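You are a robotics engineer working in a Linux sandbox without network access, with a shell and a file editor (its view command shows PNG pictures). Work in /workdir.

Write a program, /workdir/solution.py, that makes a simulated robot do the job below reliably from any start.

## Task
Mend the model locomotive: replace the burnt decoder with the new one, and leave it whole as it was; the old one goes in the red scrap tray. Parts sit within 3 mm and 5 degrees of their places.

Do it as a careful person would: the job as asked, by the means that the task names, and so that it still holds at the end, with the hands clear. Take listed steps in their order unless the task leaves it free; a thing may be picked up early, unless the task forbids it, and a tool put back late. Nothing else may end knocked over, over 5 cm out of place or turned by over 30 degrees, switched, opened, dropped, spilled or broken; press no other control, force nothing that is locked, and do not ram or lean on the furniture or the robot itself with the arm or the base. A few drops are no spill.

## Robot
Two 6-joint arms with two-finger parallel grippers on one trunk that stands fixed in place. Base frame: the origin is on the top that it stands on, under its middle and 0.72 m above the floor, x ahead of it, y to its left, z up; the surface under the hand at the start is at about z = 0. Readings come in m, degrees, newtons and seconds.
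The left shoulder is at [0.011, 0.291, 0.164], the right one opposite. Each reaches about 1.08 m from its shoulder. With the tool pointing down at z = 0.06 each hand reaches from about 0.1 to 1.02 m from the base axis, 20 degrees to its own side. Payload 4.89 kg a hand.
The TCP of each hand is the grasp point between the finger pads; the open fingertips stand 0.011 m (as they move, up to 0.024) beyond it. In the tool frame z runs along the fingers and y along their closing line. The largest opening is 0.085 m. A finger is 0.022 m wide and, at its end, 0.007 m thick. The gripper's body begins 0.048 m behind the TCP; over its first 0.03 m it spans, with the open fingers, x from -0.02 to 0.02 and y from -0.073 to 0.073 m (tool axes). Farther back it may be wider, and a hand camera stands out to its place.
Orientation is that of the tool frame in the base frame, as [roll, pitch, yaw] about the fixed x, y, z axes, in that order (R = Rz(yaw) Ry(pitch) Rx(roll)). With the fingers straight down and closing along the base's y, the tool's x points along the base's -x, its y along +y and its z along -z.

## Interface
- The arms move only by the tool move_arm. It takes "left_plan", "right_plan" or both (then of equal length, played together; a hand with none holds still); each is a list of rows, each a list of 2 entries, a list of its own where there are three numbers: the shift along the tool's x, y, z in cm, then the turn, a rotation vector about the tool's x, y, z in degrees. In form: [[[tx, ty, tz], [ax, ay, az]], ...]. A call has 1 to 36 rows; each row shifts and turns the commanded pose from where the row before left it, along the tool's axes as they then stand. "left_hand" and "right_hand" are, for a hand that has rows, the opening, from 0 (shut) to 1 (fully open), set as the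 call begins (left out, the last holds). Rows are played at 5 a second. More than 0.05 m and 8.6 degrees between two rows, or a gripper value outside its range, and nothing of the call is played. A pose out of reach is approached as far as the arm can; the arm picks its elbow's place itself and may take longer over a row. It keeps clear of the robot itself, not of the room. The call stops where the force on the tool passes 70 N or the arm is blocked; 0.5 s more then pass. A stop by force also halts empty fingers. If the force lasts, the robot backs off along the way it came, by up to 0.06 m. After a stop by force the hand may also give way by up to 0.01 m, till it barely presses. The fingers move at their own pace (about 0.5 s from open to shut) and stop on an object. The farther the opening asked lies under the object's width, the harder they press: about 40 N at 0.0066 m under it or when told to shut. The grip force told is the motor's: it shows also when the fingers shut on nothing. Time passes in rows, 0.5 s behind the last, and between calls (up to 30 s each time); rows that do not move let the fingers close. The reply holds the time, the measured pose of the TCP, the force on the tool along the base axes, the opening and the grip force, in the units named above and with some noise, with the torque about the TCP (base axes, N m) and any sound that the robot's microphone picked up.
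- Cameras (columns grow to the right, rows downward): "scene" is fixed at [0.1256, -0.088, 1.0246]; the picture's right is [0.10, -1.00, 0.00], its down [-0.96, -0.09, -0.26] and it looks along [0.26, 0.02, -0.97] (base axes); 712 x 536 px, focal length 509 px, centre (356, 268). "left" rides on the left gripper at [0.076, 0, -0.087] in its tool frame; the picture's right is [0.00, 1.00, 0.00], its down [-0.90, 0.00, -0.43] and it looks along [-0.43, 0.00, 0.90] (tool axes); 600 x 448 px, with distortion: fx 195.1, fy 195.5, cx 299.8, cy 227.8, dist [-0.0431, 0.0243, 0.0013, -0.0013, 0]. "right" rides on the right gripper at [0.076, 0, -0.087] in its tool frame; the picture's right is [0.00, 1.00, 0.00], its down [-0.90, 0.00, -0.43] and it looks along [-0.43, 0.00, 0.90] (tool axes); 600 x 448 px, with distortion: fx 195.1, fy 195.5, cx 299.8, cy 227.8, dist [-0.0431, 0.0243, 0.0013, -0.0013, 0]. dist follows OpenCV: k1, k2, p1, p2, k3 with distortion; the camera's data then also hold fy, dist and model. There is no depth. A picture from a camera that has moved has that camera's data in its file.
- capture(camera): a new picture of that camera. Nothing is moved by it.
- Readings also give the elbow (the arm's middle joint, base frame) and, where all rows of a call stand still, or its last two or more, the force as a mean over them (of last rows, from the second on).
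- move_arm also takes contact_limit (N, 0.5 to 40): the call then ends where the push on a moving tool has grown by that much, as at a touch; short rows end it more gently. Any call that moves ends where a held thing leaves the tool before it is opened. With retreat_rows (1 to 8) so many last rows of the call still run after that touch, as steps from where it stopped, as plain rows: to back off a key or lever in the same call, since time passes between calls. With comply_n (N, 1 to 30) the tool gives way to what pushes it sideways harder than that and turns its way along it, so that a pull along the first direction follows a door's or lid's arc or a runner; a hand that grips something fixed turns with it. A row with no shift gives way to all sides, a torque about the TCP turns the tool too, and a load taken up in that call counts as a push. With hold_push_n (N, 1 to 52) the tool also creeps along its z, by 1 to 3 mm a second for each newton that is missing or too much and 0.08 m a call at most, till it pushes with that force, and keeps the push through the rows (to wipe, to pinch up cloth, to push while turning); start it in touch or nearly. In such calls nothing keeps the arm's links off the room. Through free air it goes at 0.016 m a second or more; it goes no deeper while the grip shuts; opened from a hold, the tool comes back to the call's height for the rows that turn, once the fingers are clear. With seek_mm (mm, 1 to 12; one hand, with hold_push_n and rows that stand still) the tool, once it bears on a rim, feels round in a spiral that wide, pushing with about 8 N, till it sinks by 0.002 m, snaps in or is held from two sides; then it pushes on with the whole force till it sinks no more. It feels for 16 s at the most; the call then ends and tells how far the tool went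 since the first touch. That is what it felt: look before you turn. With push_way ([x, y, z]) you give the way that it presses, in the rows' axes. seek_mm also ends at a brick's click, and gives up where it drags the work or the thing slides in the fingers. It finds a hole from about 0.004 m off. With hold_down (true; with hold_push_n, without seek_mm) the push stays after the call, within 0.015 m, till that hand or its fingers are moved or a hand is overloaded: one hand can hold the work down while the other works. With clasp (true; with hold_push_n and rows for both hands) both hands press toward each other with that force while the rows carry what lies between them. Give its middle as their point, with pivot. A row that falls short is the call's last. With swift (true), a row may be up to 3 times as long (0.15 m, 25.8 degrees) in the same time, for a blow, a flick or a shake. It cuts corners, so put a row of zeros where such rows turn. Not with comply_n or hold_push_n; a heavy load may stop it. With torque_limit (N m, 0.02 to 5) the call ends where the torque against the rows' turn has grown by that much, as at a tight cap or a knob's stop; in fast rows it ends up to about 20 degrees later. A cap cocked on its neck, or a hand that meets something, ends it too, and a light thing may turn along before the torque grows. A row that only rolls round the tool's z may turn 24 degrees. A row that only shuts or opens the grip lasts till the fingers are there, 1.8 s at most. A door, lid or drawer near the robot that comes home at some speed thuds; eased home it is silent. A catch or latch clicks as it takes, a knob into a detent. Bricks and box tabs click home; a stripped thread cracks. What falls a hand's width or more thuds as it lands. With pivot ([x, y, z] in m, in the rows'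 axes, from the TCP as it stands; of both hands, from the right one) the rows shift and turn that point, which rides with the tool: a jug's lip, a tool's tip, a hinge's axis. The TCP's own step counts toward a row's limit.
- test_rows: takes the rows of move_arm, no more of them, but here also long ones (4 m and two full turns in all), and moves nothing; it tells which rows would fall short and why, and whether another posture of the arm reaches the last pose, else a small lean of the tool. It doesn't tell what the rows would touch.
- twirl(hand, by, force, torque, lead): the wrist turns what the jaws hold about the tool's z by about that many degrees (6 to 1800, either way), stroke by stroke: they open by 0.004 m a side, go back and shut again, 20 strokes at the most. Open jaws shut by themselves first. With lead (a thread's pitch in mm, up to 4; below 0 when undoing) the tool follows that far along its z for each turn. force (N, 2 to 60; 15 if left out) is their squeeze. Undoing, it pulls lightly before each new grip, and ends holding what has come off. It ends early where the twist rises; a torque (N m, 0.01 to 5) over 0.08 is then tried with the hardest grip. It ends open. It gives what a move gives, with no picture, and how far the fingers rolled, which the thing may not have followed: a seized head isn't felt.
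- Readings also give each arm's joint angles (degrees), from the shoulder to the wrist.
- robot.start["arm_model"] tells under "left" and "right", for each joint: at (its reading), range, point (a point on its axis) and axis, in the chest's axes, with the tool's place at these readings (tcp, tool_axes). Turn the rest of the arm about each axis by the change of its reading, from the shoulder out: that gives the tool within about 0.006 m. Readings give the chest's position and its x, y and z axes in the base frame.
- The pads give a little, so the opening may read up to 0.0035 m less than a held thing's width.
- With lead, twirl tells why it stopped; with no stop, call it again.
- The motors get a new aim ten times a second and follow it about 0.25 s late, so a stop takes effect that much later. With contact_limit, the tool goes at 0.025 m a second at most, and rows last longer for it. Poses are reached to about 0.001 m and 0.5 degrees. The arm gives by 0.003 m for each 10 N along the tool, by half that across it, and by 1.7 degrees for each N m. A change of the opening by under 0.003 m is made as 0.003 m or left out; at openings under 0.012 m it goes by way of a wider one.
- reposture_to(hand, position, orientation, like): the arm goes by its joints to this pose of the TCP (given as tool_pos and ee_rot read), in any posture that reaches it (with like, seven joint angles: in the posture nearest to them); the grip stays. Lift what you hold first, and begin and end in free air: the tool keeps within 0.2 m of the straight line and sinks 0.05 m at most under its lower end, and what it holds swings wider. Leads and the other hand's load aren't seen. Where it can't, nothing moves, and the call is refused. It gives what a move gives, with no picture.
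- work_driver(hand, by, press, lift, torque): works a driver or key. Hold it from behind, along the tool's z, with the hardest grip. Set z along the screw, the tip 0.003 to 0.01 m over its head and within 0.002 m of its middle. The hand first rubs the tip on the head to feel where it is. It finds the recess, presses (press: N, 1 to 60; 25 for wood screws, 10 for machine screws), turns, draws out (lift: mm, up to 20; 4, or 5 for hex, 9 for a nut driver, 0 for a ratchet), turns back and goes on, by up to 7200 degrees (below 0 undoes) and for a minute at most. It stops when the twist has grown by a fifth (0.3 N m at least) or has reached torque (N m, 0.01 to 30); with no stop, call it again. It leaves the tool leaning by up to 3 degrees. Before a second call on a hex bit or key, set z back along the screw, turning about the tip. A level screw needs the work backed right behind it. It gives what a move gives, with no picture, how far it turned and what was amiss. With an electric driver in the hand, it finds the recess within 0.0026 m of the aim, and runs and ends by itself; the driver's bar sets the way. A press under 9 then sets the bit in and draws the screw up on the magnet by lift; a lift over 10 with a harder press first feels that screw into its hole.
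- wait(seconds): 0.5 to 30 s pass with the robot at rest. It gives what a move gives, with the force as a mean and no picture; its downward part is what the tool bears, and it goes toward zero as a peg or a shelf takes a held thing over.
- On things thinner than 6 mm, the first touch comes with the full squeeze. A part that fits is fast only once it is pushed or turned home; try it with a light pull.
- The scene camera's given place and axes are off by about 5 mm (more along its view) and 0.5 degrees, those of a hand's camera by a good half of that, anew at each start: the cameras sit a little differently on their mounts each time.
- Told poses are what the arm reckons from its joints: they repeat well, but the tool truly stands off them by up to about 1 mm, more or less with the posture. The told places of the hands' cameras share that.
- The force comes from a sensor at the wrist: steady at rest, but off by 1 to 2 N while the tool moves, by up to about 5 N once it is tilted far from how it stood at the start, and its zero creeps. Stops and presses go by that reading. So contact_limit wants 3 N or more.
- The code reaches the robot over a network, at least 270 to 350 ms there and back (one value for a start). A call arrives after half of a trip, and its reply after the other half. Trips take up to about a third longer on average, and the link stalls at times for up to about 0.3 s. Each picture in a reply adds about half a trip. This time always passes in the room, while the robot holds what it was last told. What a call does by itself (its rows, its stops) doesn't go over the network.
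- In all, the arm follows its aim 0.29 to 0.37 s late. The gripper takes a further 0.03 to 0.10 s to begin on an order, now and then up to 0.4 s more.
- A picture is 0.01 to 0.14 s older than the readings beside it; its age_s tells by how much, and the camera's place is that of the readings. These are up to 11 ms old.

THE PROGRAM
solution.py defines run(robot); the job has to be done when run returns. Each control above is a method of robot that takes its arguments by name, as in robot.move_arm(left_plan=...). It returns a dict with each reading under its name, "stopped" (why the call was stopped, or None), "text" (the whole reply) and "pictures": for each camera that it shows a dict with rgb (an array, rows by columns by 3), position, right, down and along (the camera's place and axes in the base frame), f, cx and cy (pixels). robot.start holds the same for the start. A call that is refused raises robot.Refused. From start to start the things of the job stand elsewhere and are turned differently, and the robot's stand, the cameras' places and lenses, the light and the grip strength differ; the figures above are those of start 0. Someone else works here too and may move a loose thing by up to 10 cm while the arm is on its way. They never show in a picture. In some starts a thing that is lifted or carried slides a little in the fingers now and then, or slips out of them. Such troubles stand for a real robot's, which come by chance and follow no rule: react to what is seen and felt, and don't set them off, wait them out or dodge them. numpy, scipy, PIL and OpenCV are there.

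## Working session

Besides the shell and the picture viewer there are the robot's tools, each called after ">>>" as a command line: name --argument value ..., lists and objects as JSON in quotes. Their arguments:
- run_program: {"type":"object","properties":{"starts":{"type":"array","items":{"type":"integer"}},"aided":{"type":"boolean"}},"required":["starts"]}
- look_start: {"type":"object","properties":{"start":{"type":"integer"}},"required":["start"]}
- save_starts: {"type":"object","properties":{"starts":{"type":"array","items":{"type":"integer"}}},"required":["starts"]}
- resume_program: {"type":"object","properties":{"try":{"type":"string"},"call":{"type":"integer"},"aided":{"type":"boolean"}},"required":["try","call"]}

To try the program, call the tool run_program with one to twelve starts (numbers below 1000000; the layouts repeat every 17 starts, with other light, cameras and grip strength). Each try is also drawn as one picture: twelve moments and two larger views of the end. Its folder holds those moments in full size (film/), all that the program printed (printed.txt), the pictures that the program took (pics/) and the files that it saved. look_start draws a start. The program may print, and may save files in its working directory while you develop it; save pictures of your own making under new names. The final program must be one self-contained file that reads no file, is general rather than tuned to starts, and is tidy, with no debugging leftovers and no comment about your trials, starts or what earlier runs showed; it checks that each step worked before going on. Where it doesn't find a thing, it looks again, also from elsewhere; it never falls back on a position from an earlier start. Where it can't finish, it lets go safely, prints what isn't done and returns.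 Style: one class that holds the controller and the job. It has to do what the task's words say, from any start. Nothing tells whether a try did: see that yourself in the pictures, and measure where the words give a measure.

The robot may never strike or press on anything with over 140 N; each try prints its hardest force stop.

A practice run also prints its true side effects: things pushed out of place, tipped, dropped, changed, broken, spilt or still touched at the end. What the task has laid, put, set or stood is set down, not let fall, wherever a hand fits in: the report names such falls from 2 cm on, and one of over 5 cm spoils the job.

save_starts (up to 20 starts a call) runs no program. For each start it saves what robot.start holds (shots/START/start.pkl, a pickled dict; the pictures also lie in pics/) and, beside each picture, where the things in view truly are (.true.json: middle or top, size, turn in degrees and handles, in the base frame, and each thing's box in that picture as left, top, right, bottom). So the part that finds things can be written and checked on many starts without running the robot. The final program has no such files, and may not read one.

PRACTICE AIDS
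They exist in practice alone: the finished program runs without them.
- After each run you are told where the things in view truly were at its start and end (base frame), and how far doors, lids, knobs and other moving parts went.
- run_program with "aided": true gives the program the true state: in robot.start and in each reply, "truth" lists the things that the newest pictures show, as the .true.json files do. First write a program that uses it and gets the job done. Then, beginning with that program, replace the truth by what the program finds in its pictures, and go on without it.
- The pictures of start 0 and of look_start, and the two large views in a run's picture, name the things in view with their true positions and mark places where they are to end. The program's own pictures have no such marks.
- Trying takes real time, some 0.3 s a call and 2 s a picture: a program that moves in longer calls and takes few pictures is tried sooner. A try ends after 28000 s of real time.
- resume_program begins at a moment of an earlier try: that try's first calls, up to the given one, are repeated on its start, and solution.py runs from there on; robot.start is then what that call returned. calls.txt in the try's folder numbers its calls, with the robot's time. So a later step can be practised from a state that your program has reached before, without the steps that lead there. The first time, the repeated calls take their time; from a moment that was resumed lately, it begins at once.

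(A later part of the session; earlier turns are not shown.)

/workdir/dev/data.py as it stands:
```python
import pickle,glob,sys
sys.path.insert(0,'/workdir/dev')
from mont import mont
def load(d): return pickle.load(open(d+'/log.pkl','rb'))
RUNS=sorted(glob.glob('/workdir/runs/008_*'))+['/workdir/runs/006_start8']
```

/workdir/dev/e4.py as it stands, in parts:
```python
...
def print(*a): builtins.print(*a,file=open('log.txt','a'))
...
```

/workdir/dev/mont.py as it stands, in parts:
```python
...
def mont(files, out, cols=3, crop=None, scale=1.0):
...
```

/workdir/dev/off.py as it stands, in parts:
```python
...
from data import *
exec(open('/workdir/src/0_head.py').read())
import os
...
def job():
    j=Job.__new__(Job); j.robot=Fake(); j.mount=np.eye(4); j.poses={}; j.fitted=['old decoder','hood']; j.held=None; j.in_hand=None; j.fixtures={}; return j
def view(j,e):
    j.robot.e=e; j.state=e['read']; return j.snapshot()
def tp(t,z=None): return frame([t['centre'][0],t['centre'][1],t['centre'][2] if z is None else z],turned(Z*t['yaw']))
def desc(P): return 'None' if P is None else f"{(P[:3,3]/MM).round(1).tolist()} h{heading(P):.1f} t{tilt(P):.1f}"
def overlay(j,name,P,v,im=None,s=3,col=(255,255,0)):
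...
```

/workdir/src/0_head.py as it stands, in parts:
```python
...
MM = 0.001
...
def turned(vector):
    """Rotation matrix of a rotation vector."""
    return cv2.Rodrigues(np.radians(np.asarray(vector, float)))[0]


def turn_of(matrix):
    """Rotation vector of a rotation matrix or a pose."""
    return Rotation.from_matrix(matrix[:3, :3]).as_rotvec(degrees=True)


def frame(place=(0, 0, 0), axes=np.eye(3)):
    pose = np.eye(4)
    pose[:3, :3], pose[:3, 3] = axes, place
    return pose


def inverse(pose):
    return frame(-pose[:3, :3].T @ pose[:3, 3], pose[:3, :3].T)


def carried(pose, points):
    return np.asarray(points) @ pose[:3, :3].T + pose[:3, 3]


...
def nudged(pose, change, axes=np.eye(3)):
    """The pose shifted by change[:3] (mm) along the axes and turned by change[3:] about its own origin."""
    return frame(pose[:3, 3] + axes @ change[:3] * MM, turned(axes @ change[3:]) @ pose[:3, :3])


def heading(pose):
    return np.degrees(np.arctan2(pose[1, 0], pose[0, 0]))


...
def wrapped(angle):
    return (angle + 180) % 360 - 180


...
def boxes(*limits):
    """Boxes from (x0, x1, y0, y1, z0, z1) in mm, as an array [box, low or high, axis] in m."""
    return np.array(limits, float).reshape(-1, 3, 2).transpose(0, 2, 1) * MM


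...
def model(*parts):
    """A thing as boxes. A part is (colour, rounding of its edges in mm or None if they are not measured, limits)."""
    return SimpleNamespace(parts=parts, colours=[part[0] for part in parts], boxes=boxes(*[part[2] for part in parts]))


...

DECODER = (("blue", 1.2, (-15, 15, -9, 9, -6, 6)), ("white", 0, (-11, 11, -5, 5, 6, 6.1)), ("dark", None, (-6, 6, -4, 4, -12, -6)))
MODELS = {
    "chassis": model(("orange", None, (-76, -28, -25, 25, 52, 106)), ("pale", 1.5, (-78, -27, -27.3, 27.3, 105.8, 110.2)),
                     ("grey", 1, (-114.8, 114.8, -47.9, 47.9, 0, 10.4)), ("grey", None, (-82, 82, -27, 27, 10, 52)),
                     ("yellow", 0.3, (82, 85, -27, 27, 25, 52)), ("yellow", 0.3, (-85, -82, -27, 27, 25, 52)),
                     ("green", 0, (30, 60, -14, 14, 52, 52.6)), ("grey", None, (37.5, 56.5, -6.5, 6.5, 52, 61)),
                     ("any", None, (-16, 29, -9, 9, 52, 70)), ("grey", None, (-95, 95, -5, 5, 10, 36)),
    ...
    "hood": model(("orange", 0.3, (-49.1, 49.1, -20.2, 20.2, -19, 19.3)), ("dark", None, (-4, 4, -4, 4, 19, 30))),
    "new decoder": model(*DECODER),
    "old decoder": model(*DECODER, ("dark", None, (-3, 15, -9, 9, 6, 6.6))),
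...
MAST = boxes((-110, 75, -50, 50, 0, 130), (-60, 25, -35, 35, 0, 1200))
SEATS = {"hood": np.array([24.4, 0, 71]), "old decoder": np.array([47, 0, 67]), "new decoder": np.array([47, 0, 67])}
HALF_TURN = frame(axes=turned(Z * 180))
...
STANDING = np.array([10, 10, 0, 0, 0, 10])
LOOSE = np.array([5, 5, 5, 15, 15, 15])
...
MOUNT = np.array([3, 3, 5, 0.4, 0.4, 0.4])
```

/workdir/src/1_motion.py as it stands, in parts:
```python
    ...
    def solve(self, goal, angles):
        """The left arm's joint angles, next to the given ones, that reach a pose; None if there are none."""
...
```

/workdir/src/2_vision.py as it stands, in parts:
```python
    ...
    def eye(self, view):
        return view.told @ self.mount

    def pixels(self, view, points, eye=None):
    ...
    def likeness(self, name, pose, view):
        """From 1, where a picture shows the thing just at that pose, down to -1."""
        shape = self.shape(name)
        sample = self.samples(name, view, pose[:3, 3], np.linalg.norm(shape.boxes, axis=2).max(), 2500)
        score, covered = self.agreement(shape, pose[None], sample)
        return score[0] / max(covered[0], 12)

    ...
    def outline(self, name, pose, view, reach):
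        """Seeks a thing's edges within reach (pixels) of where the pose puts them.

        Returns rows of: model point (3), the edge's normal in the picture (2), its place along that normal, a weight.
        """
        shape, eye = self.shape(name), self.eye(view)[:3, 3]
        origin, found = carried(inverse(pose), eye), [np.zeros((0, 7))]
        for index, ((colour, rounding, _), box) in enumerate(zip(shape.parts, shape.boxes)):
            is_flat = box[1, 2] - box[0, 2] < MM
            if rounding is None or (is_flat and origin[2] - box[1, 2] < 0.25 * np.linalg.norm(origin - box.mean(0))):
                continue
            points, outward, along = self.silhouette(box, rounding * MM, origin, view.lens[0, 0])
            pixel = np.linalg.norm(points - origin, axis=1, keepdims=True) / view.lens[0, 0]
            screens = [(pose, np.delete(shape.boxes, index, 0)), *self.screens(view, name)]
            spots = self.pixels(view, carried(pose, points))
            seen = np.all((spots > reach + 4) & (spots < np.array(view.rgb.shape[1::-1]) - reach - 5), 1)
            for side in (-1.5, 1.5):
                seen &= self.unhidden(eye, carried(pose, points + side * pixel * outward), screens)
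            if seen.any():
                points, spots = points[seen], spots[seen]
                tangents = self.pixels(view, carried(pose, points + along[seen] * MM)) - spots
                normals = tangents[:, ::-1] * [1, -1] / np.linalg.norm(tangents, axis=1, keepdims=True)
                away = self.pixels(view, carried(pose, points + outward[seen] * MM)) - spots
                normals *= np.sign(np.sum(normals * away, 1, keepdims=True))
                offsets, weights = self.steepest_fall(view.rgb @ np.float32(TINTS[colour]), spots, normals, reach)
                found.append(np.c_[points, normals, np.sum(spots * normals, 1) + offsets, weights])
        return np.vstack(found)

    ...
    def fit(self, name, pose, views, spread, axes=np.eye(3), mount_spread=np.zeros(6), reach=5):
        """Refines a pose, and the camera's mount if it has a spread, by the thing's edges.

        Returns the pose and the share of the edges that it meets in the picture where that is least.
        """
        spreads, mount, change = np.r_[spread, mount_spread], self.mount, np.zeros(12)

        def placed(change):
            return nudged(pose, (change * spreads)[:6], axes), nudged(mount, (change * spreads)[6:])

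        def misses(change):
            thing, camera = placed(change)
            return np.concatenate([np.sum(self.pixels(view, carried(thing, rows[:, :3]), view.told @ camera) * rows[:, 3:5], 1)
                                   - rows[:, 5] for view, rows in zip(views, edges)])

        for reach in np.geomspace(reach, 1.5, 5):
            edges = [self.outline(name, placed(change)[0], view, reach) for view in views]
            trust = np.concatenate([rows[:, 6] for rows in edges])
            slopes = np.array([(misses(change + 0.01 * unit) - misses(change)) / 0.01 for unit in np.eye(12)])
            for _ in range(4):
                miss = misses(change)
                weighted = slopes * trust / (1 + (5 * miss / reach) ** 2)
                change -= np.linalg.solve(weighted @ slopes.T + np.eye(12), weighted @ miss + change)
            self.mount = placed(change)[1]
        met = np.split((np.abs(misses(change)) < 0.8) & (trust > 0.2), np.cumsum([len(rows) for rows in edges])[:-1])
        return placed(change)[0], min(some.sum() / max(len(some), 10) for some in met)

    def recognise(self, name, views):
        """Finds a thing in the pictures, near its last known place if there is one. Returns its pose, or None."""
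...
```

View /tmp/a.png

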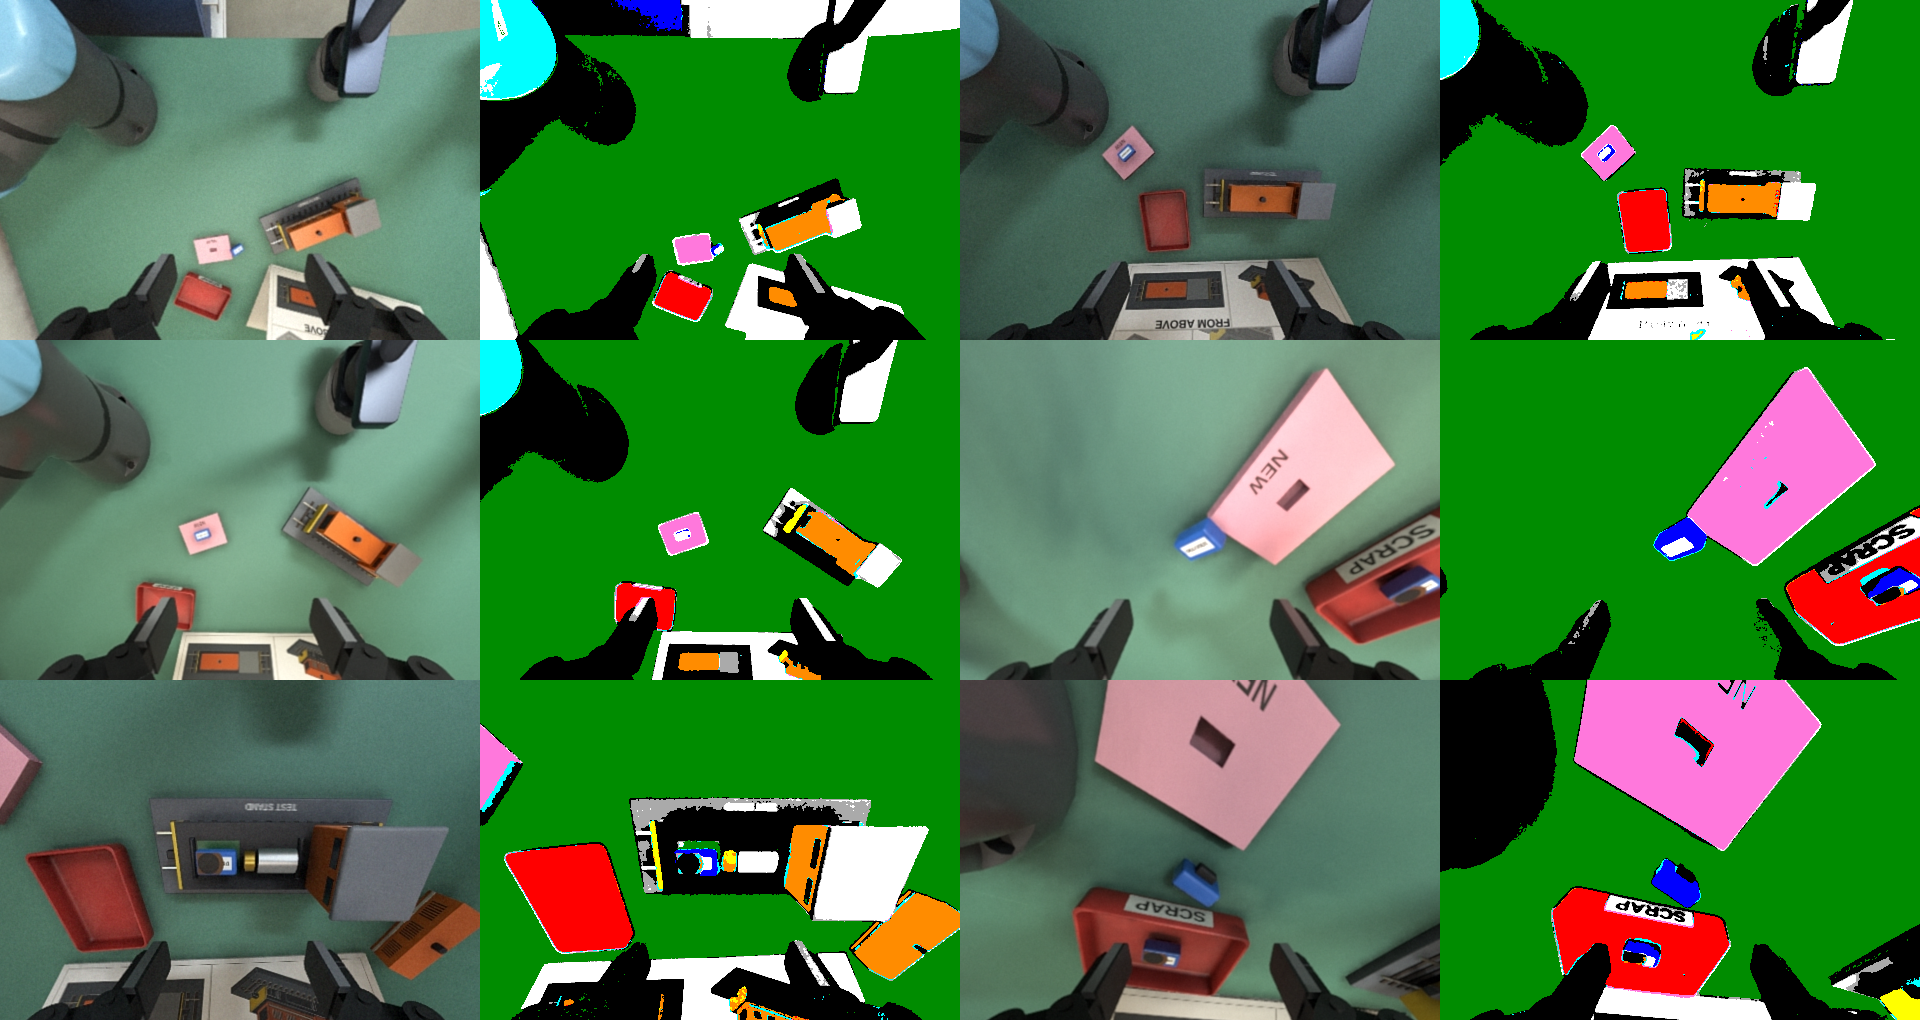

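```bash
cat > /tmp/t3.py <<'E'
exec(open('/workdir/dev/off.py').read())
MO=pickle.load(open('/workdir/dev/mounts.pkl','rb')); ims=[]; keep={}
def six(M): return np.r_[M[:3,3]/MM,turn_of(M)].round(2).tolist()
for r in RUNS:
    L=load(r); j=job(); T=L[-1]['truth']; vs=[view(j,e) for e in L if e['tag']=='over']
    j.poses['leaflet']=tp(T['locomotive leaflet'],0)@frame((0,-0.097,0),turned(Z*90))
    print(r)
    for n in ('chassis','tray','holder'): j.poses[n]=j.recognise(n,vs)
    t0=time.time(); vs=[view(j,e) for e in L if e['tag']=='cal']
    P,q=j.fit('chassis',j.poses['chassis'],vs,STANDING,mount_spread=MOUNT,reach=10)
    P,q=j.fit('chassis',P,vs,STANDING,mount_spread=MOUNT,reach=3)
    print('  cal',desc(P),round(q,2),six(j.mount),'BA',desc(MO[r][1][0]),six(MO[r][0]),round(time.time()-t0,1))
    j.poses['chassis']=P; j.fitted=[]
    vs=[view(j,e) for e in L if e['tag']=='hoodmat']
    if vs:
        P=j.recognise('hood',vs); P2,q=j.fit('hood',P,vs,LOOSE); print('  hood',desc(P),desc(P2),round(q,2),T['engine hood']['centre'],T['engine hood']['yaw']); j.poses['hood']=P2
    vs=[view(j,e) for e in L if e['tag']=='new']
    for n in ('tray','holder'):
        P=j.recognise(n,vs)
        if P is not None: j.poses[n]=P
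    j.poses['old decoder']=tp(T['burnt decoder'])
    t=T['new decoder']
    for k in range(1,len(vs)+1):
        j.poses['new decoder']=frame(np.array(t['centre'])+0.01)
        P=j.recognise('new decoder',vs[:k])
        if P is None: print('  none'); continue
        P2,q=j.fit('new decoder',P,vs[:k],LOOSE)
        print('  ',k,desc(P),'->',desc(P2@frame(-Z*0.003)),round(q,2),[round(float(j.likeness('new decoder',P2,v)),2) for v in vs],'|',t['centre'],t['yaw'],t['tilt'])
    for v in (vs+vs[:1]*3)[:4]:
        im=overlay(j,'new decoder',P2,v,s=5); p=(j.pixels(v,P2[:3,3])+0.5)*5
        ims.append(cv2.getRectSubPix(im,(330,230),tuple(map(float,p))))
    keep[r]=(j.mount,dict(j.poses),P2)
pickle.dump(keep,open('/tmp/keep.pkl','wb'))
mont(ims,'/tmp/a.png',4,None,1)
E
python3 /tmp/t3.py
```

```text
/workdir/runs/008_start0
  cal [279.8, -25.4, 0.0] h-54.2 t0.0 0.84 [-1.07, 1.1, 3.61, 0.12, 0.14, 0.01] BA [279.9, -25.4, 0.0] h-54.2 t0.0 [-0.84, 0.92, 3.34, 0.05, 0.06, 0.02] 1.3
  hood [327.4, 162.3, 16.1] h151.0 t108.5 [328.6, 162.3, 19.8] h150.2 t101.0 0.48 [0.329, 0.164, 0.025] -30.0
   1 [281.8, -280.7, 15.4] h72.6 t20.3 -> [281.8, -280.6, 10.6] h72.1 t18.0 1.0 [0.83, 0.69, 0.81, 0.59] | [0.282, -0.28, 0.011] 72.0 23
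   2 [281.8, -282.0, 10.8] h73.2 t19.5 -> [281.9, -280.6, 9.6] h72.7 t22.6 0.92 [0.82, 0.77, 0.77, 0.66] | [0.282, -0.28, 0.011] 72.0 23
   3 [282.4, -281.1, 11.5] h74.4 t23.1 -> [281.9, -280.2, 10.0] h71.5 t20.9 0.82 [0.84, 0.76, 0.81, 0.65] | [0.282, -0.28, 0.011] 72.0 23
   4 [281.8, -280.6, 13.2] h-105.8 t24.1 -> [281.7, -280.2, 10.3] h-107.8 t21.9 0.82 [0.83, 0.74, 0.79, 0.66] | [0.282, -0.28, 0.011] 72.0 23
/workdir/runs/008_start11
  cal [277.8, -56.2, 0.0] h-128.2 t0.0 0.84 [2.5, -0.58, -0.61, 0.14, -0.15, -0.19] BA [277.6, -56.3, 0.0] h-128.1 t0.0 [1.72, -0.38, -0.7, 0.18, 0.1, -0.2] 1.3
  hood [329.4, 131.3, 19.2] h-28.5 t6.9 [329.2, 132.3, 18.4] h-29.9 t4.5 0.96 [0.33, 0.134, 0.025] -30.0
   1 [276.1, -295.1, 6.3] h11.1 t44.6 -> [275.4, -292.8, 6.8] h4.5 t40.4 1.0 [0.74, 0.81, 0.64] | [0.276, -0.291, 0.008] -176.0 43
   2 [275.6, -294.7, 8.8] h-172.2 t42.8 -> [275.0, -292.6, 7.7] h-175.1 t41.2 0.93 [0.72, 0.81, 0.63] | [0.276, -0.291, 0.008] -176.0 43
   3 [275.6, -294.4, 9.3] h10.1 t45.9 -> [275.0, -292.5, 7.7] h5.0 t41.5 0.92 [0.72, 0.81, 0.63] | [0.276, -0.291, 0.008] -176.0 43
/workdir/runs/008_start2
  cal [227.1, -55.6, 0.0] h-91.0 t0.0 0.83 [0.49, -0.81, 0.06, -0.06, 0.56, -0.0] BA [227.1, -55.6, 0.0] h-91.2 t0.0 [0.99, -0.4, 0.22, 0.06, 0.37, 0.11] 1.3
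  hood [329.9, 133.1, 16.3] h150.8 t3.9 [329.7, 133.5, 18.8] h150.0 t1.7 1.0 [0.33, 0.133, 0.025] -30.0
   1 [144.1, -314.5, 9.2] h125.0 t9.2 -> [147.6, -313.4, 11.1] h128.0 t2.8 0.9 [0.73] | [0.149, -0.314, 0.015] -51.0 0
/workdir/runs/008_start3
  cal [327.1, -1.2, 0.0] h-53.0 t0.0 0.8 [1.43, -0.57, -0.43, -0.27, 0.31, 0.1] BA [327.1, -1.2, 0.0] h-52.9 t0.0 [1.33, -0.24, -0.48, -0.2, 0.35, 0.0] 1.4
  hood [331.2, 192.0, 8.3] h149.3 t155.8 [331.4, 190.4, 19.3] h150.2 t172.3 0.82 [0.329, 0.188, 0.025] -30.0
   1 [321.7, -262.7, 3.4] h76.9 t38.4 -> [321.3, -261.4, 5.5] h79.4 t28.3 1.0 [0.81, 0.53, 0.65, 0.34] | [0.32, -0.261, 0.011] 80.0 34
   2 [321.3, -260.9, 13.1] h88.1 t42.2 -> [321.0, -260.7, 9.0] h80.1 t32.2 0.97 [0.79, 0.74, 0.84, 0.71] | [0.32, -0.261, 0.011] 80.0 34
   3 [319.7, -261.9, 13.1] h-101.7 t30.2 -> [320.9, -260.4, 9.3] h-100.3 t31.9 0.9 [0.77, 0.72, 0.82, 0.69] | [0.32, -0.261, 0.011] 80.0 34
   4 [320.4, -261.3, 12.2] h-97.1 t34.2 -> [320.9, -260.5, 9.2] h-99.9 t32.3 0.9 [0.78, 0.74, 0.81, 0.69] | [0.32, -0.261, 0.011] 80.0 34
/workdir/runs/008_start5
  cal [168.0, 39.2, 0.0] h-97.7 t0.0 0.85 [-1.03, -0.69, 4.56, 0.2, 0.19, -0.08] BA [168.0, 39.1, 0.0] h-97.8 t0.0 [-0.56, -0.58, 4.48, 0.23, 0.02, -0.03] 1.3
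  hood [331.5, 230.0, 13.4] h144.5 t154.5 [330.6, 231.2, 19.1] h150.1 t171.3 0.83 [0.33, 0.229, 0.025] -30.0
   1 [114.8, -276.1, 11.6] h62.4 t91.4 -> [112.4, -274.8, 12.3] h66.6 t88.5 1.0 [0.85, 0.67, 0.48, 0.37] | [0.114, -0.274, 0.009] 64.0 90
   2 [115.9, -278.0, 5.1] h60.0 t81.4 -> [113.3, -274.9, 8.1] h63.3 t82.4 0.69 [0.87, 0.88, 0.71, 0.42] | [0.114, -0.274, 0.009] 64.0 90
   3 [117.1, -275.4, 7.3] h65.0 t83.4 -> [113.2, -274.4, 8.4] h62.7 t86.8 0.76 [0.83, 0.8, 0.69, 0.48] | [0.114, -0.274, 0.009] 64.0 90
   4 [116.0, -275.7, 9.2] h64.0 t82.9 -> [113.5, -274.4, 8.0] h64.2 t86.5 0.69 [0.8, 0.79, 0.71, 0.46] | [0.114, -0.274, 0.009] 64.0 90
/workdir/runs/008_start7
  cal [240.7, 24.3, 0.0] h-121.1 t0.0 0.85 [-3.35, 0.21, -2.09, -0.29, 0.29, -0.11] BA [240.6, 24.2, 0.0] h-121.5 t0.0 [-2.68, 0.83, -2.19, -0.15, 0.04, 0.12] 1.3
  hood [331.7, 214.5, 14.9] h144.9 t159.6 [329.9, 213.6, 19.1] h149.9 t179.8 1.0 [0.33, 0.214, 0.025] -30.0
   1 [231.7, -254.7, 11.3] h-73.5 t8.5 -> [231.1, -255.1, 11.3] h-72.3 t7.9 0.94 [0.86, 0.68, 0.47, 0.38] | [0.23, -0.254, 0.015] -72.0 0
   2 [231.7, -256.2, 12.2] h-74.3 t9.5 -> [231.0, -255.1, 11.9] h-71.7 t2.0 0.89 [0.8, 0.76, 0.59, 0.5] | [0.23, -0.254, 0.015] -72.0 0
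   3 [230.9, -253.9, 16.8] h108.5 t5.9 -> [231.1, -254.2, 13.2] h108.6 t3.1 0.67 [0.8, 0.76, 0.7, 0.62] | [0.23, -0.254, 0.015] -72.0 0
   4 [230.8, -254.6, 16.5] h-72.0 t3.0 -> [230.8, -254.3, 13.9] h-71.4 t2.5 0.67 [0.79, 0.72, 0.69, 0.66] | [0.23, -0.254, 0.015] -72.0 0
/workdir/runs/008_start9
  cal [250.2, 81.0, 0.0] h-29.9 t0.0 0.84 [3.31, -0.49, -3.22, -0.3, 0.04, -0.07] BA [250.1, 81.0, 0.0] h-29.6 t0.0 [2.79, -0.18, -3.25, -0.23, 0.23, -0.29] 1.4
  hood [330.6, 266.9, 14.0] h-31.2 t17.1 [329.8, 270.2, 19.0] h-29.9 t1.3 1.0 [0.33, 0.27, 0.025] -30.0
   1 [293.2, -197.5, 10.2] h-146.0 t7.0 -> [292.8, -197.8, 5.7] h-145.4 t9.1 0.94 [0.89, 0.67, 0.65, 0.57] | [0.294, -0.197, 0.009] -144.0 0
   2 [293.8, -196.9, 10.3] h-146.6 t2.1 -> [293.4, -196.9, 7.4] h-143.9 t0.5 0.96 [0.84, 0.81, 0.76, 0.71] | [0.294, -0.197, 0.009] -144.0 0
   3 [293.5, -197.1, 11.1] h-143.7 t4.7 -> [293.4, -196.7, 7.8] h-143.9 t0.9 0.96 [0.88, 0.78, 0.73, 0.74] | [0.294, -0.197, 0.009] -144.0 0
   4 [293.4, -196.5, 11.4] h-144.9 t0.9 -> [293.2, -196.7, 7.9] h-144.2 t0.4 0.96 [0.87, 0.81, 0.73, 0.74] | [0.294, -0.197, 0.009] -144.0 0
/workdir/runs/006_start8
  cal [285.3, -12.5, 0.0] h-66.5 t0.0 0.88 [-1.07, 2.35, -6.3, -0.16, 0.31, -0.01] BA [285.3, -12.5, 0.0] h-66.8 t0.0 [-0.6, 2.26, -6.6, -0.21, 0.11, 0.22] 1.4
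  hood [283.7, 197.4, 4.6] h-29.7 t110.6 [284.6, 195.4, 19.4] h-29.6 t100.7 0.52 [0.286, 0.197, 0.025] -30.0
   1 [359.6, -187.9, 5.4] h111.2 t26.9 -> [360.6, -188.5, 5.7] h114.8 t26.8 1.0 [0.89, 0.74, 0.33, 0.36] | [0.361, -0.189, 0.011] 115.0 34
   2 [358.8, -186.0, 11.7] h119.3 t16.1 -> [360.7, -187.7, 9.3] h115.5 t27.2 0.95 [0.81, 0.92, 0.66, 0.6] | [0.361, -0.189, 0.011] 115.0 34
   3 [360.8, -186.7, 11.5] h116.5 t29.2 -> [361.1, -188.1, 9.4] h115.3 t32.0 0.91 [0.79, 0.89, 0.73, 0.68] | [0.361, -0.189, 0.011] 115.0 34
   4 [359.9, -187.1, 12.0] h-61.8 t28.9 -> [360.8, -188.2, 9.8] h-65.3 t32.7 0.87 [0.82, 0.88, 0.74, 0.69] | [0.361, -0.189, 0.011] 115.0 34
```

View /tmp/a.png

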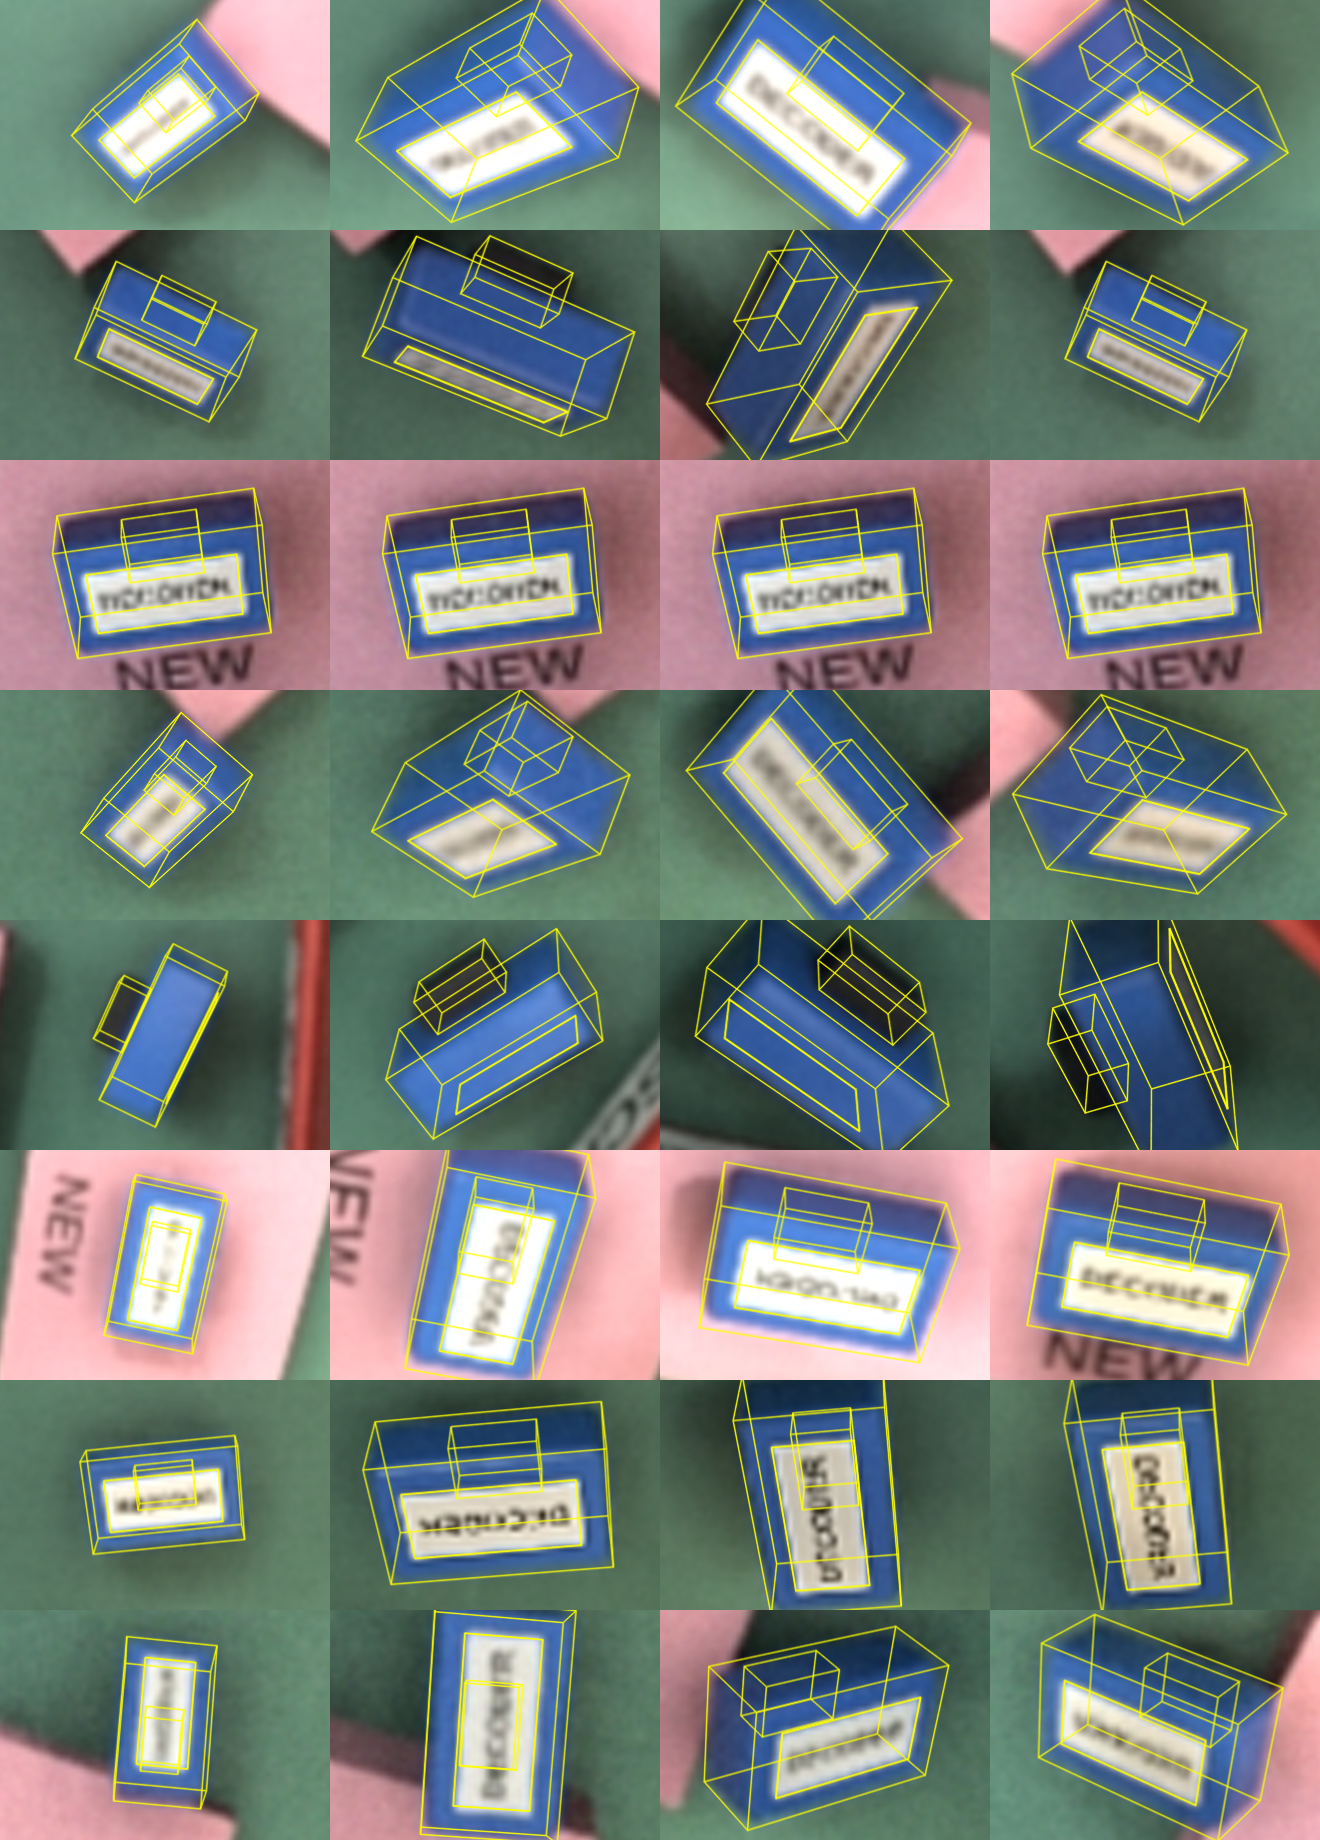

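```bash
cat > /workdir/dev/ba2.py <<'E'
# joint fit of model dimensions (development only)
exec(open('/workdir/dev/off.py').read())
keep=pickle.load(open('/tmp/keep.pkl','rb')); MO=pickle.load(open('/workdir/dev/mounts.pkl','rb'))
P_={n:[[c,r,list(map(float,l))] for c,r,l in m.parts] for n,m in MODELS.items()}
P_['new decoder'][1][2][:4]=[-12,12,-5.5,5.5]
# (thing, part, kind) kind: index into limits, ('s',axis) symmetric, 'r'
D=[('chassis',1,0),('chassis',1,1),('chassis',1,('s',1)),('chassis',1,4),('chassis',1,5),('chassis',1,'r'),('chassis',2,('s',0)),('chassis',2,('s',1)),('chassis',2,5),('chassis',2,'r'),
('chassis',4,0),('chassis',4,1),('chassis',4,('s',1)),('chassis',4,5),('chassis',4,4),('chassis',6,0),('chassis',6,1),('chassis',6,('s',1)),
('hood',0,('s',0)),('hood',0,('s',1)),('hood',0,5),('hood',0,'r'),('new decoder',0,('s',0)),('new decoder',0,('s',1)),('new decoder',0,4),('new decoder',0,5),('new decoder',0,'r'),('new decoder',1,('s',0)),('new decoder',1,('s',1))]
def getd(): return np.array([P_[n][i][1] if k=='r' else P_[n][i][2][2*k[1]+1] if isinstance(k,tuple) else P_[n][i][2][k] for n,i,k in D]+[SEATS['hood'][0]])
def setd(d):
    for (n,i,k),x in zip(D,d):
        if k=='r': P_[n][i][1]=max(x,0.01)
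        elif isinstance(k,tuple): P_[n][i][2][2*k[1]:2*k[1]+2]=[-x,x]
        else: P_[n][i][2][k]=x
    f=P_['chassis'][4][2]; P_['chassis'][5][2]=[-f[1],-f[0]]+f[2:]; P_['chassis'][3][2][:2]=[-f[0],f[0]]
    t=P_['new decoder'][0][2][5]; P_['new decoder'][1][2][4:]=[t,t+0.1]
    SEATS['hood']=np.array([d[-1],0,71.])
    for n in ('chassis','hood','new decoder'): MODELS[n]=model(*[tuple(p) for p in P_[n]])
d0=getd(); setd(d0)
G=[]  # groups: run, name, fitted, pose, spread, views
for i,r in enumerate(RUNS):
    L=load(r); j=job(); vs=lambda *t:[view(j,e) for e in L if e['tag'] in t]; T=L[-1]['truth']
    G+=[[i,'chassis',['hood'],MO[r][1][0],STANDING,vs('cal','hoodhover')],[i,'chassis',['old decoder'],MO[r][1][1],STANDING,vs('open','oldhover')],[i,'chassis',[],MO[r][1][2],STANDING,vs('socket')],
        [i,'hood',[],tp(T['engine hood'],0.019),STANDING,vs('hoodmat')]]
    if len(vs('new'))>1: G.append([i,'new decoder',[],keep[r][2],LOOSE,vs('new')])
M=[MO[r][0] for r in RUNS]; d=d0.copy(); nd=len(d); N=nd+6*len(M)+6*len(G)
real=Job.shape
for it,reach in enumerate((4,3,2,2,1.5,1.5,1.5)):
    H=np.zeros((N,N)); g=np.zeros(N); stats={}
    for gi,(i,name,fitted,P,spread,views) in enumerate(G):
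        j=job(); j.fitted=fitted; j.mount=M[i]; full=real(j,name)
        for v in views:
            for pi,part in enumerate(full.parts):
                if part[1] is None or (name=='chassis' and pi>=12 and 'hood' not in fitted): continue
                j.shape=lambda n,pi=pi:model(*[(c,r if k==pi else None,l) for k,(c,r,l) in enumerate(full.parts)])
                o=j.outline(name,P,v,reach); o=o[o[:,6]>0]
                if not len(o): continue
                b=full.boxes[pi]; r=part[1]*MM; core=b+[[r],[-r]]; c=np.clip(o[:,:3],core[0],core[1]); nrm=(o[:,:3]-c)/max(r,1e-9); u=(c-core[0])/(core[1]-core[0])
                def res(P=P,m=M[i],sh=full):
                    b=sh.boxes[pi]; r=sh.parts[pi][1]*MM; pts=b[0]+r+u*(b[1]-b[0]-2*r)+r*nrm
                    return np.sum(j.pixels(v,carried(P,pts),v.told@m)*o[:,3:5],1)-o[:,5]
                e=res(); cols=[];J=[]
                if 'shapes' not in stats: stats['shapes']={}
                key=(name,tuple(fitted))
                if key not in stats['shapes']:
                    ss=[]
                    for k in range(nd): setd(d+0.01*np.eye(nd)[k]); ss.append(real(j,name))
                    setd(d); stats['shapes'][key]=ss
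                for k,sh in enumerate(stats['shapes'][key]): cols.append(k); J.append((res(sh=sh)-e)/0.01)
                for k in range(6):
                    cols.append(nd+6*i+k); J.append((res(m=nudged(M[i],0.01*np.eye(6)[k]))-e)/0.01)
                    cols.append(nd+6*len(M)+6*gi+k); J.append((res(P=nudged(P,0.01*np.eye(6)[k]))-e)/0.01*(spread[k]>0))
                J=np.array(J); w=o[:,6]/(1+(5*e/reach)**2); H[np.ix_(cols,cols)]+=(J*w)@J.T; g[cols]+=(J*w)@e
                stats.setdefault((name,pi),[]).append(e)
    H+=np.eye(N)*0.05; H[range(nd),range(nd)]+=2; g[:nd]+=2*(d-d0)
    s=-np.linalg.solve(H,g); d=d+s[:nd]; setd(d); d=getd()
    M=[nudged(m,s[nd+6*i:][:6]) for i,m in enumerate(M)]
    for gi,x in enumerate(G): x[3]=nudged(x[3],s[nd+6*len(M)+6*gi:][:6])
del stats['shapes']
for k,e in stats.items(): e=np.concatenate(e); print(k,len(e),'med %.2f mad %.2f out %.2f'%(np.median(e),np.median(np.abs(e)),np.mean(np.abs(e)>0.8)))
for x,a,b in zip(D+['hoodx'],d0,d): print(x,round(a,2),'->',round(b,2),end=' | ')
print()
for m,r in zip(M,RUNS): print(r[-7:],np.r_[m[:3,3]/MM,turn_of(m)].round(2))
for x in G:
    if x[1]=='new decoder': print(desc(x[3]))
pickle.dump((M,[x[:4] for x in G]),open('/tmp/ba2.pkl','wb'))
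E
cd /workdir; time python3 dev/ba2.py
```

```text
('chassis', 1) 7197 med 0.07 mad 0.30 out 0.15
('chassis', 2) 7885 med -0.01 mad 0.20 out 0.03
('chassis', 4) 1436 med -0.01 mad 0.11 out 0.00
('chassis', 12) 5469 med -0.03 mad 0.16 out 0.02
('chassis', 6) 1445 med -0.01 mad 0.17 out 0.01
('chassis', 5) 15 med 0.17 mad 0.37 out 0.07
('hood', 0) 2051 med 0.05 mad 0.12 out 0.00
('new decoder', 0) 1427 med -0.01 mad 0.18 out 0.03
('new decoder', 1) 833 med -0.00 mad 0.13 out 0.00
('chassis', 1, 0) -78.0 -> -78.68 | ('chassis', 1, 1) -27.0 -> -27.18 | ('chassis', 1, ('s', 1)) 27.3 -> 27.51 | ('chassis', 1, 4) 105.8 -> 105.21 | ('chassis', 1, 5) 110.2 -> 110.88 | ('chassis', 1, 'r') 1.5 -> 2.32 | ('chassis', 2, ('s', 0)) 114.8 -> 114.84 | ('chassis', 2, ('s', 1)) 47.9 -> 47.88 | ('chassis', 2, 5) 10.4 -> 10.85 | ('chassis', 2, 'r') 1.0 -> 1.1 | ('chassis', 4, 0) 82.0 -> 82.0 | ('chassis', 4, 1) 85.0 -> 84.1 | ('chassis', 4, ('s', 1)) 27.0 -> 28.16 | ('chassis', 4, 5) 52.0 -> 51.25 | ('chassis', 4, 4) 25.0 -> 25.0 | ('chassis', 6, 0) 30.0 -> 29.86 | ('chassis', 6, 1) 60.0 -> 60.0 | ('chassis', 6, ('s', 1)) 14.0 -> 14.16 | ('hood', 0, ('s', 0)) 49.1 -> 49.27 | ('hood', 0, ('s', 1)) 20.2 -> 20.21 | ('hood', 0, 5) 19.3 -> 19.35 | ('hood', 0, 'r') 0.3 -> 0.21 | ('new decoder', 0, ('s', 0)) 15.0 -> 14.74 | ('new decoder', 0, ('s', 1)) 9.0 -> 8.73 | ('new decoder', 0, 4) -6.0 -> -5.95 | ('new decoder', 0, 5) 6.0 -> 5.95 | ('new decoder', 0, 'r') 1.2 -> 0.97 | ('new decoder', 1, ('s', 0)) 12.0 -> 11.5 | ('new decoder', 1, ('s', 1)) 5.5 -> 4.98 | hoodx 24.4 -> 24.21 | 
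_start0 [-1.39  0.87  2.88  0.    0.28 -0.21]
start11 [ 2.58 -0.46 -1.18  0.12 -0.25  0.12]
_start2 [ 0.52 -0.69 -0.37 -0.07  0.56 -0.11]
_start3 [ 1.36 -0.46 -1.01 -0.33  0.31  0.02]
_start5 [-1.03 -0.73  3.93  0.14  0.24 -0.29]
_start7 [-3.5   0.63 -2.7  -0.26  0.42 -0.45]
_start9 [ 3.35 -0.45 -3.79 -0.35 -0.01  0.04]
_start8 [-1.03  2.23 -7.03 -0.27  0.31 -0.08]
[281.4, -281.0, 13.3] h-107.4 t22.5
[275.1, -294.3, 10.3] h4.0 t41.4
[320.6, -262.0, 12.1] h-100.0 t33.0
[115.9, -275.7, 8.5] h64.4 t89.1
[230.5, -254.2, 17.4] h-71.3 t0.4
[293.2, -196.7, 11.2] h-144.0 t1.0
[360.3, -186.7, 12.5] h-65.2 t32.8
real	0m24.044s
user	0m22.671s
sys	0m1.708s
```

```bash
cd /workdir; python3 - <<'E'
h=open('src/0_head.py').read()
a=h.index('DECODER = (('); b=h.index('    "new decoder": model')
h=h[:a]+'''DECODER = (("blue", 1, (-14.8, 14.8, -8.8, 8.8, -6, 6)), ("white", 0, (-11.5, 11.5, -5, 5, 6, 6.1)),
           ("dark", None, (-6.5, 6.5, -3.5, 3.5, -12, -6)))
MODELS = {
    "chassis": model(("orange", None, (-76, -28, -25, 25, 52, 106)), ("pale", 2.3, (-78.7, -27.2, -27.5, 27.5, 105.4, 111)),
                     ("grey", 1.1, (-114.8, 114.8, -47.9, 47.9, 0, 11)), ("grey", None, (-82, 82, -27, 27, 10, 52)),
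                     ("yellow", 0.3, (82, 84.2, -28.1, 28.1, 25, 51.5)), ("yellow", None, (-84, -82, -28, 28, 25, 51.5)),
                     ("green", 0, (29.9, 60, -14.1, 14.1, 52, 52.8)), ("grey", None, (37.5, 56.5, -6.5, 6.5, 52, 61)),
                     ("any", None, (-16, 29, -9, 9, 52, 70)), ("grey", None, (-95, 95, -5, 5, 10, 36)),
                     ("grey", None, (63, 68, -17, 17, 52, 58)), ("grey", None, (-21, -16, -17, 17, 52, 58))),
    "hood": model(("orange", 0.2, (-49.25, 49.25, -20.2, 20.2, -19, 19.4)), ("dark", None, (-4, 4, -4, 4, 19, 30))),
'''+h[b:]
h=h.replace('np.array([24.4, 0, 71])','np.array([24.2, 0, 71])')
open('src/0_head.py','w').write(h)
s=open('src/2_vision.py').read()
s=s.replace("""                found.append(np.c_[points, normals""","""                weights /= 1 + (0.3 * rounding * MM / pixel[seen, 0]) ** 2
                found.append(np.c_[points, normals""")
s=s.replace("(trust > 0.2)","(trust > 0.05)")
open('src/2_vision.py','w').write(s)
E
cat > /tmp/t4.py <<'E'
exec(open('/workdir/dev/off.py').read())
M,G=pickle.load(open('/tmp/ba2.pkl','rb')); ims=[]; acc=[]
for i,r in enumerate(RUNS):
    L=load(r); j=job(); j.mount=M[i]; j.fitted=[]; T=L[-1]['truth']
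    g=[x for x in G if x[0]==i and x[1]=='new decoder']
    if not g: continue
    P=g[0][3]
    if abs(wrapped(heading(P)-T['new decoder']['yaw']))>90: P=P@HALF_TURN
    row=[]
    for e in L:
        if e['tag']!='new': continue
        v=view(j,e); Q,q=j.fit('new decoder',P,[v],np.array([1,1,1,1,1,1]),reach=2)
        gx,gy=np.meshgrid(np.arange(-11,11.01,0.25),np.arange(4,-4.01,-0.25))
        pts=carried(Q,np.stack([gx,gy,gx*0+6],-1)*MM); u=j.pixels(v,pts).astype(np.float32)
        im=cv2.remap(v.rgb,u,None,cv2.INTER_CUBIC).mean(2); o=carried(inverse(Q),j.eye(v)[:3,3])
        im=im/np.percentile(im,80); row.append(im)
        if o[2]/np.linalg.norm(o)>0.6 and np.linalg.norm(o)<0.16: acc.append((i,im))
    m=np.mean([a for k,a in acc if k==i] or [im*0],0)
    ims+=[np.repeat((x*230).clip(0,255).astype('u1')[...,None],3,2) for x in (row+[im*0])[:4]+[m]]
m=np.mean([a for k,a in acc],0); ims.append(np.repeat(((m-0.4)*400).clip(0,255).astype('u1')[...,None],3,2))
pickle.dump(acc,open('/tmp/acc.pkl','wb'))
mont(ims,'/tmp/a.png',5,None,4)
E
python3 /tmp/t4.py
```

```text
(no output)
```

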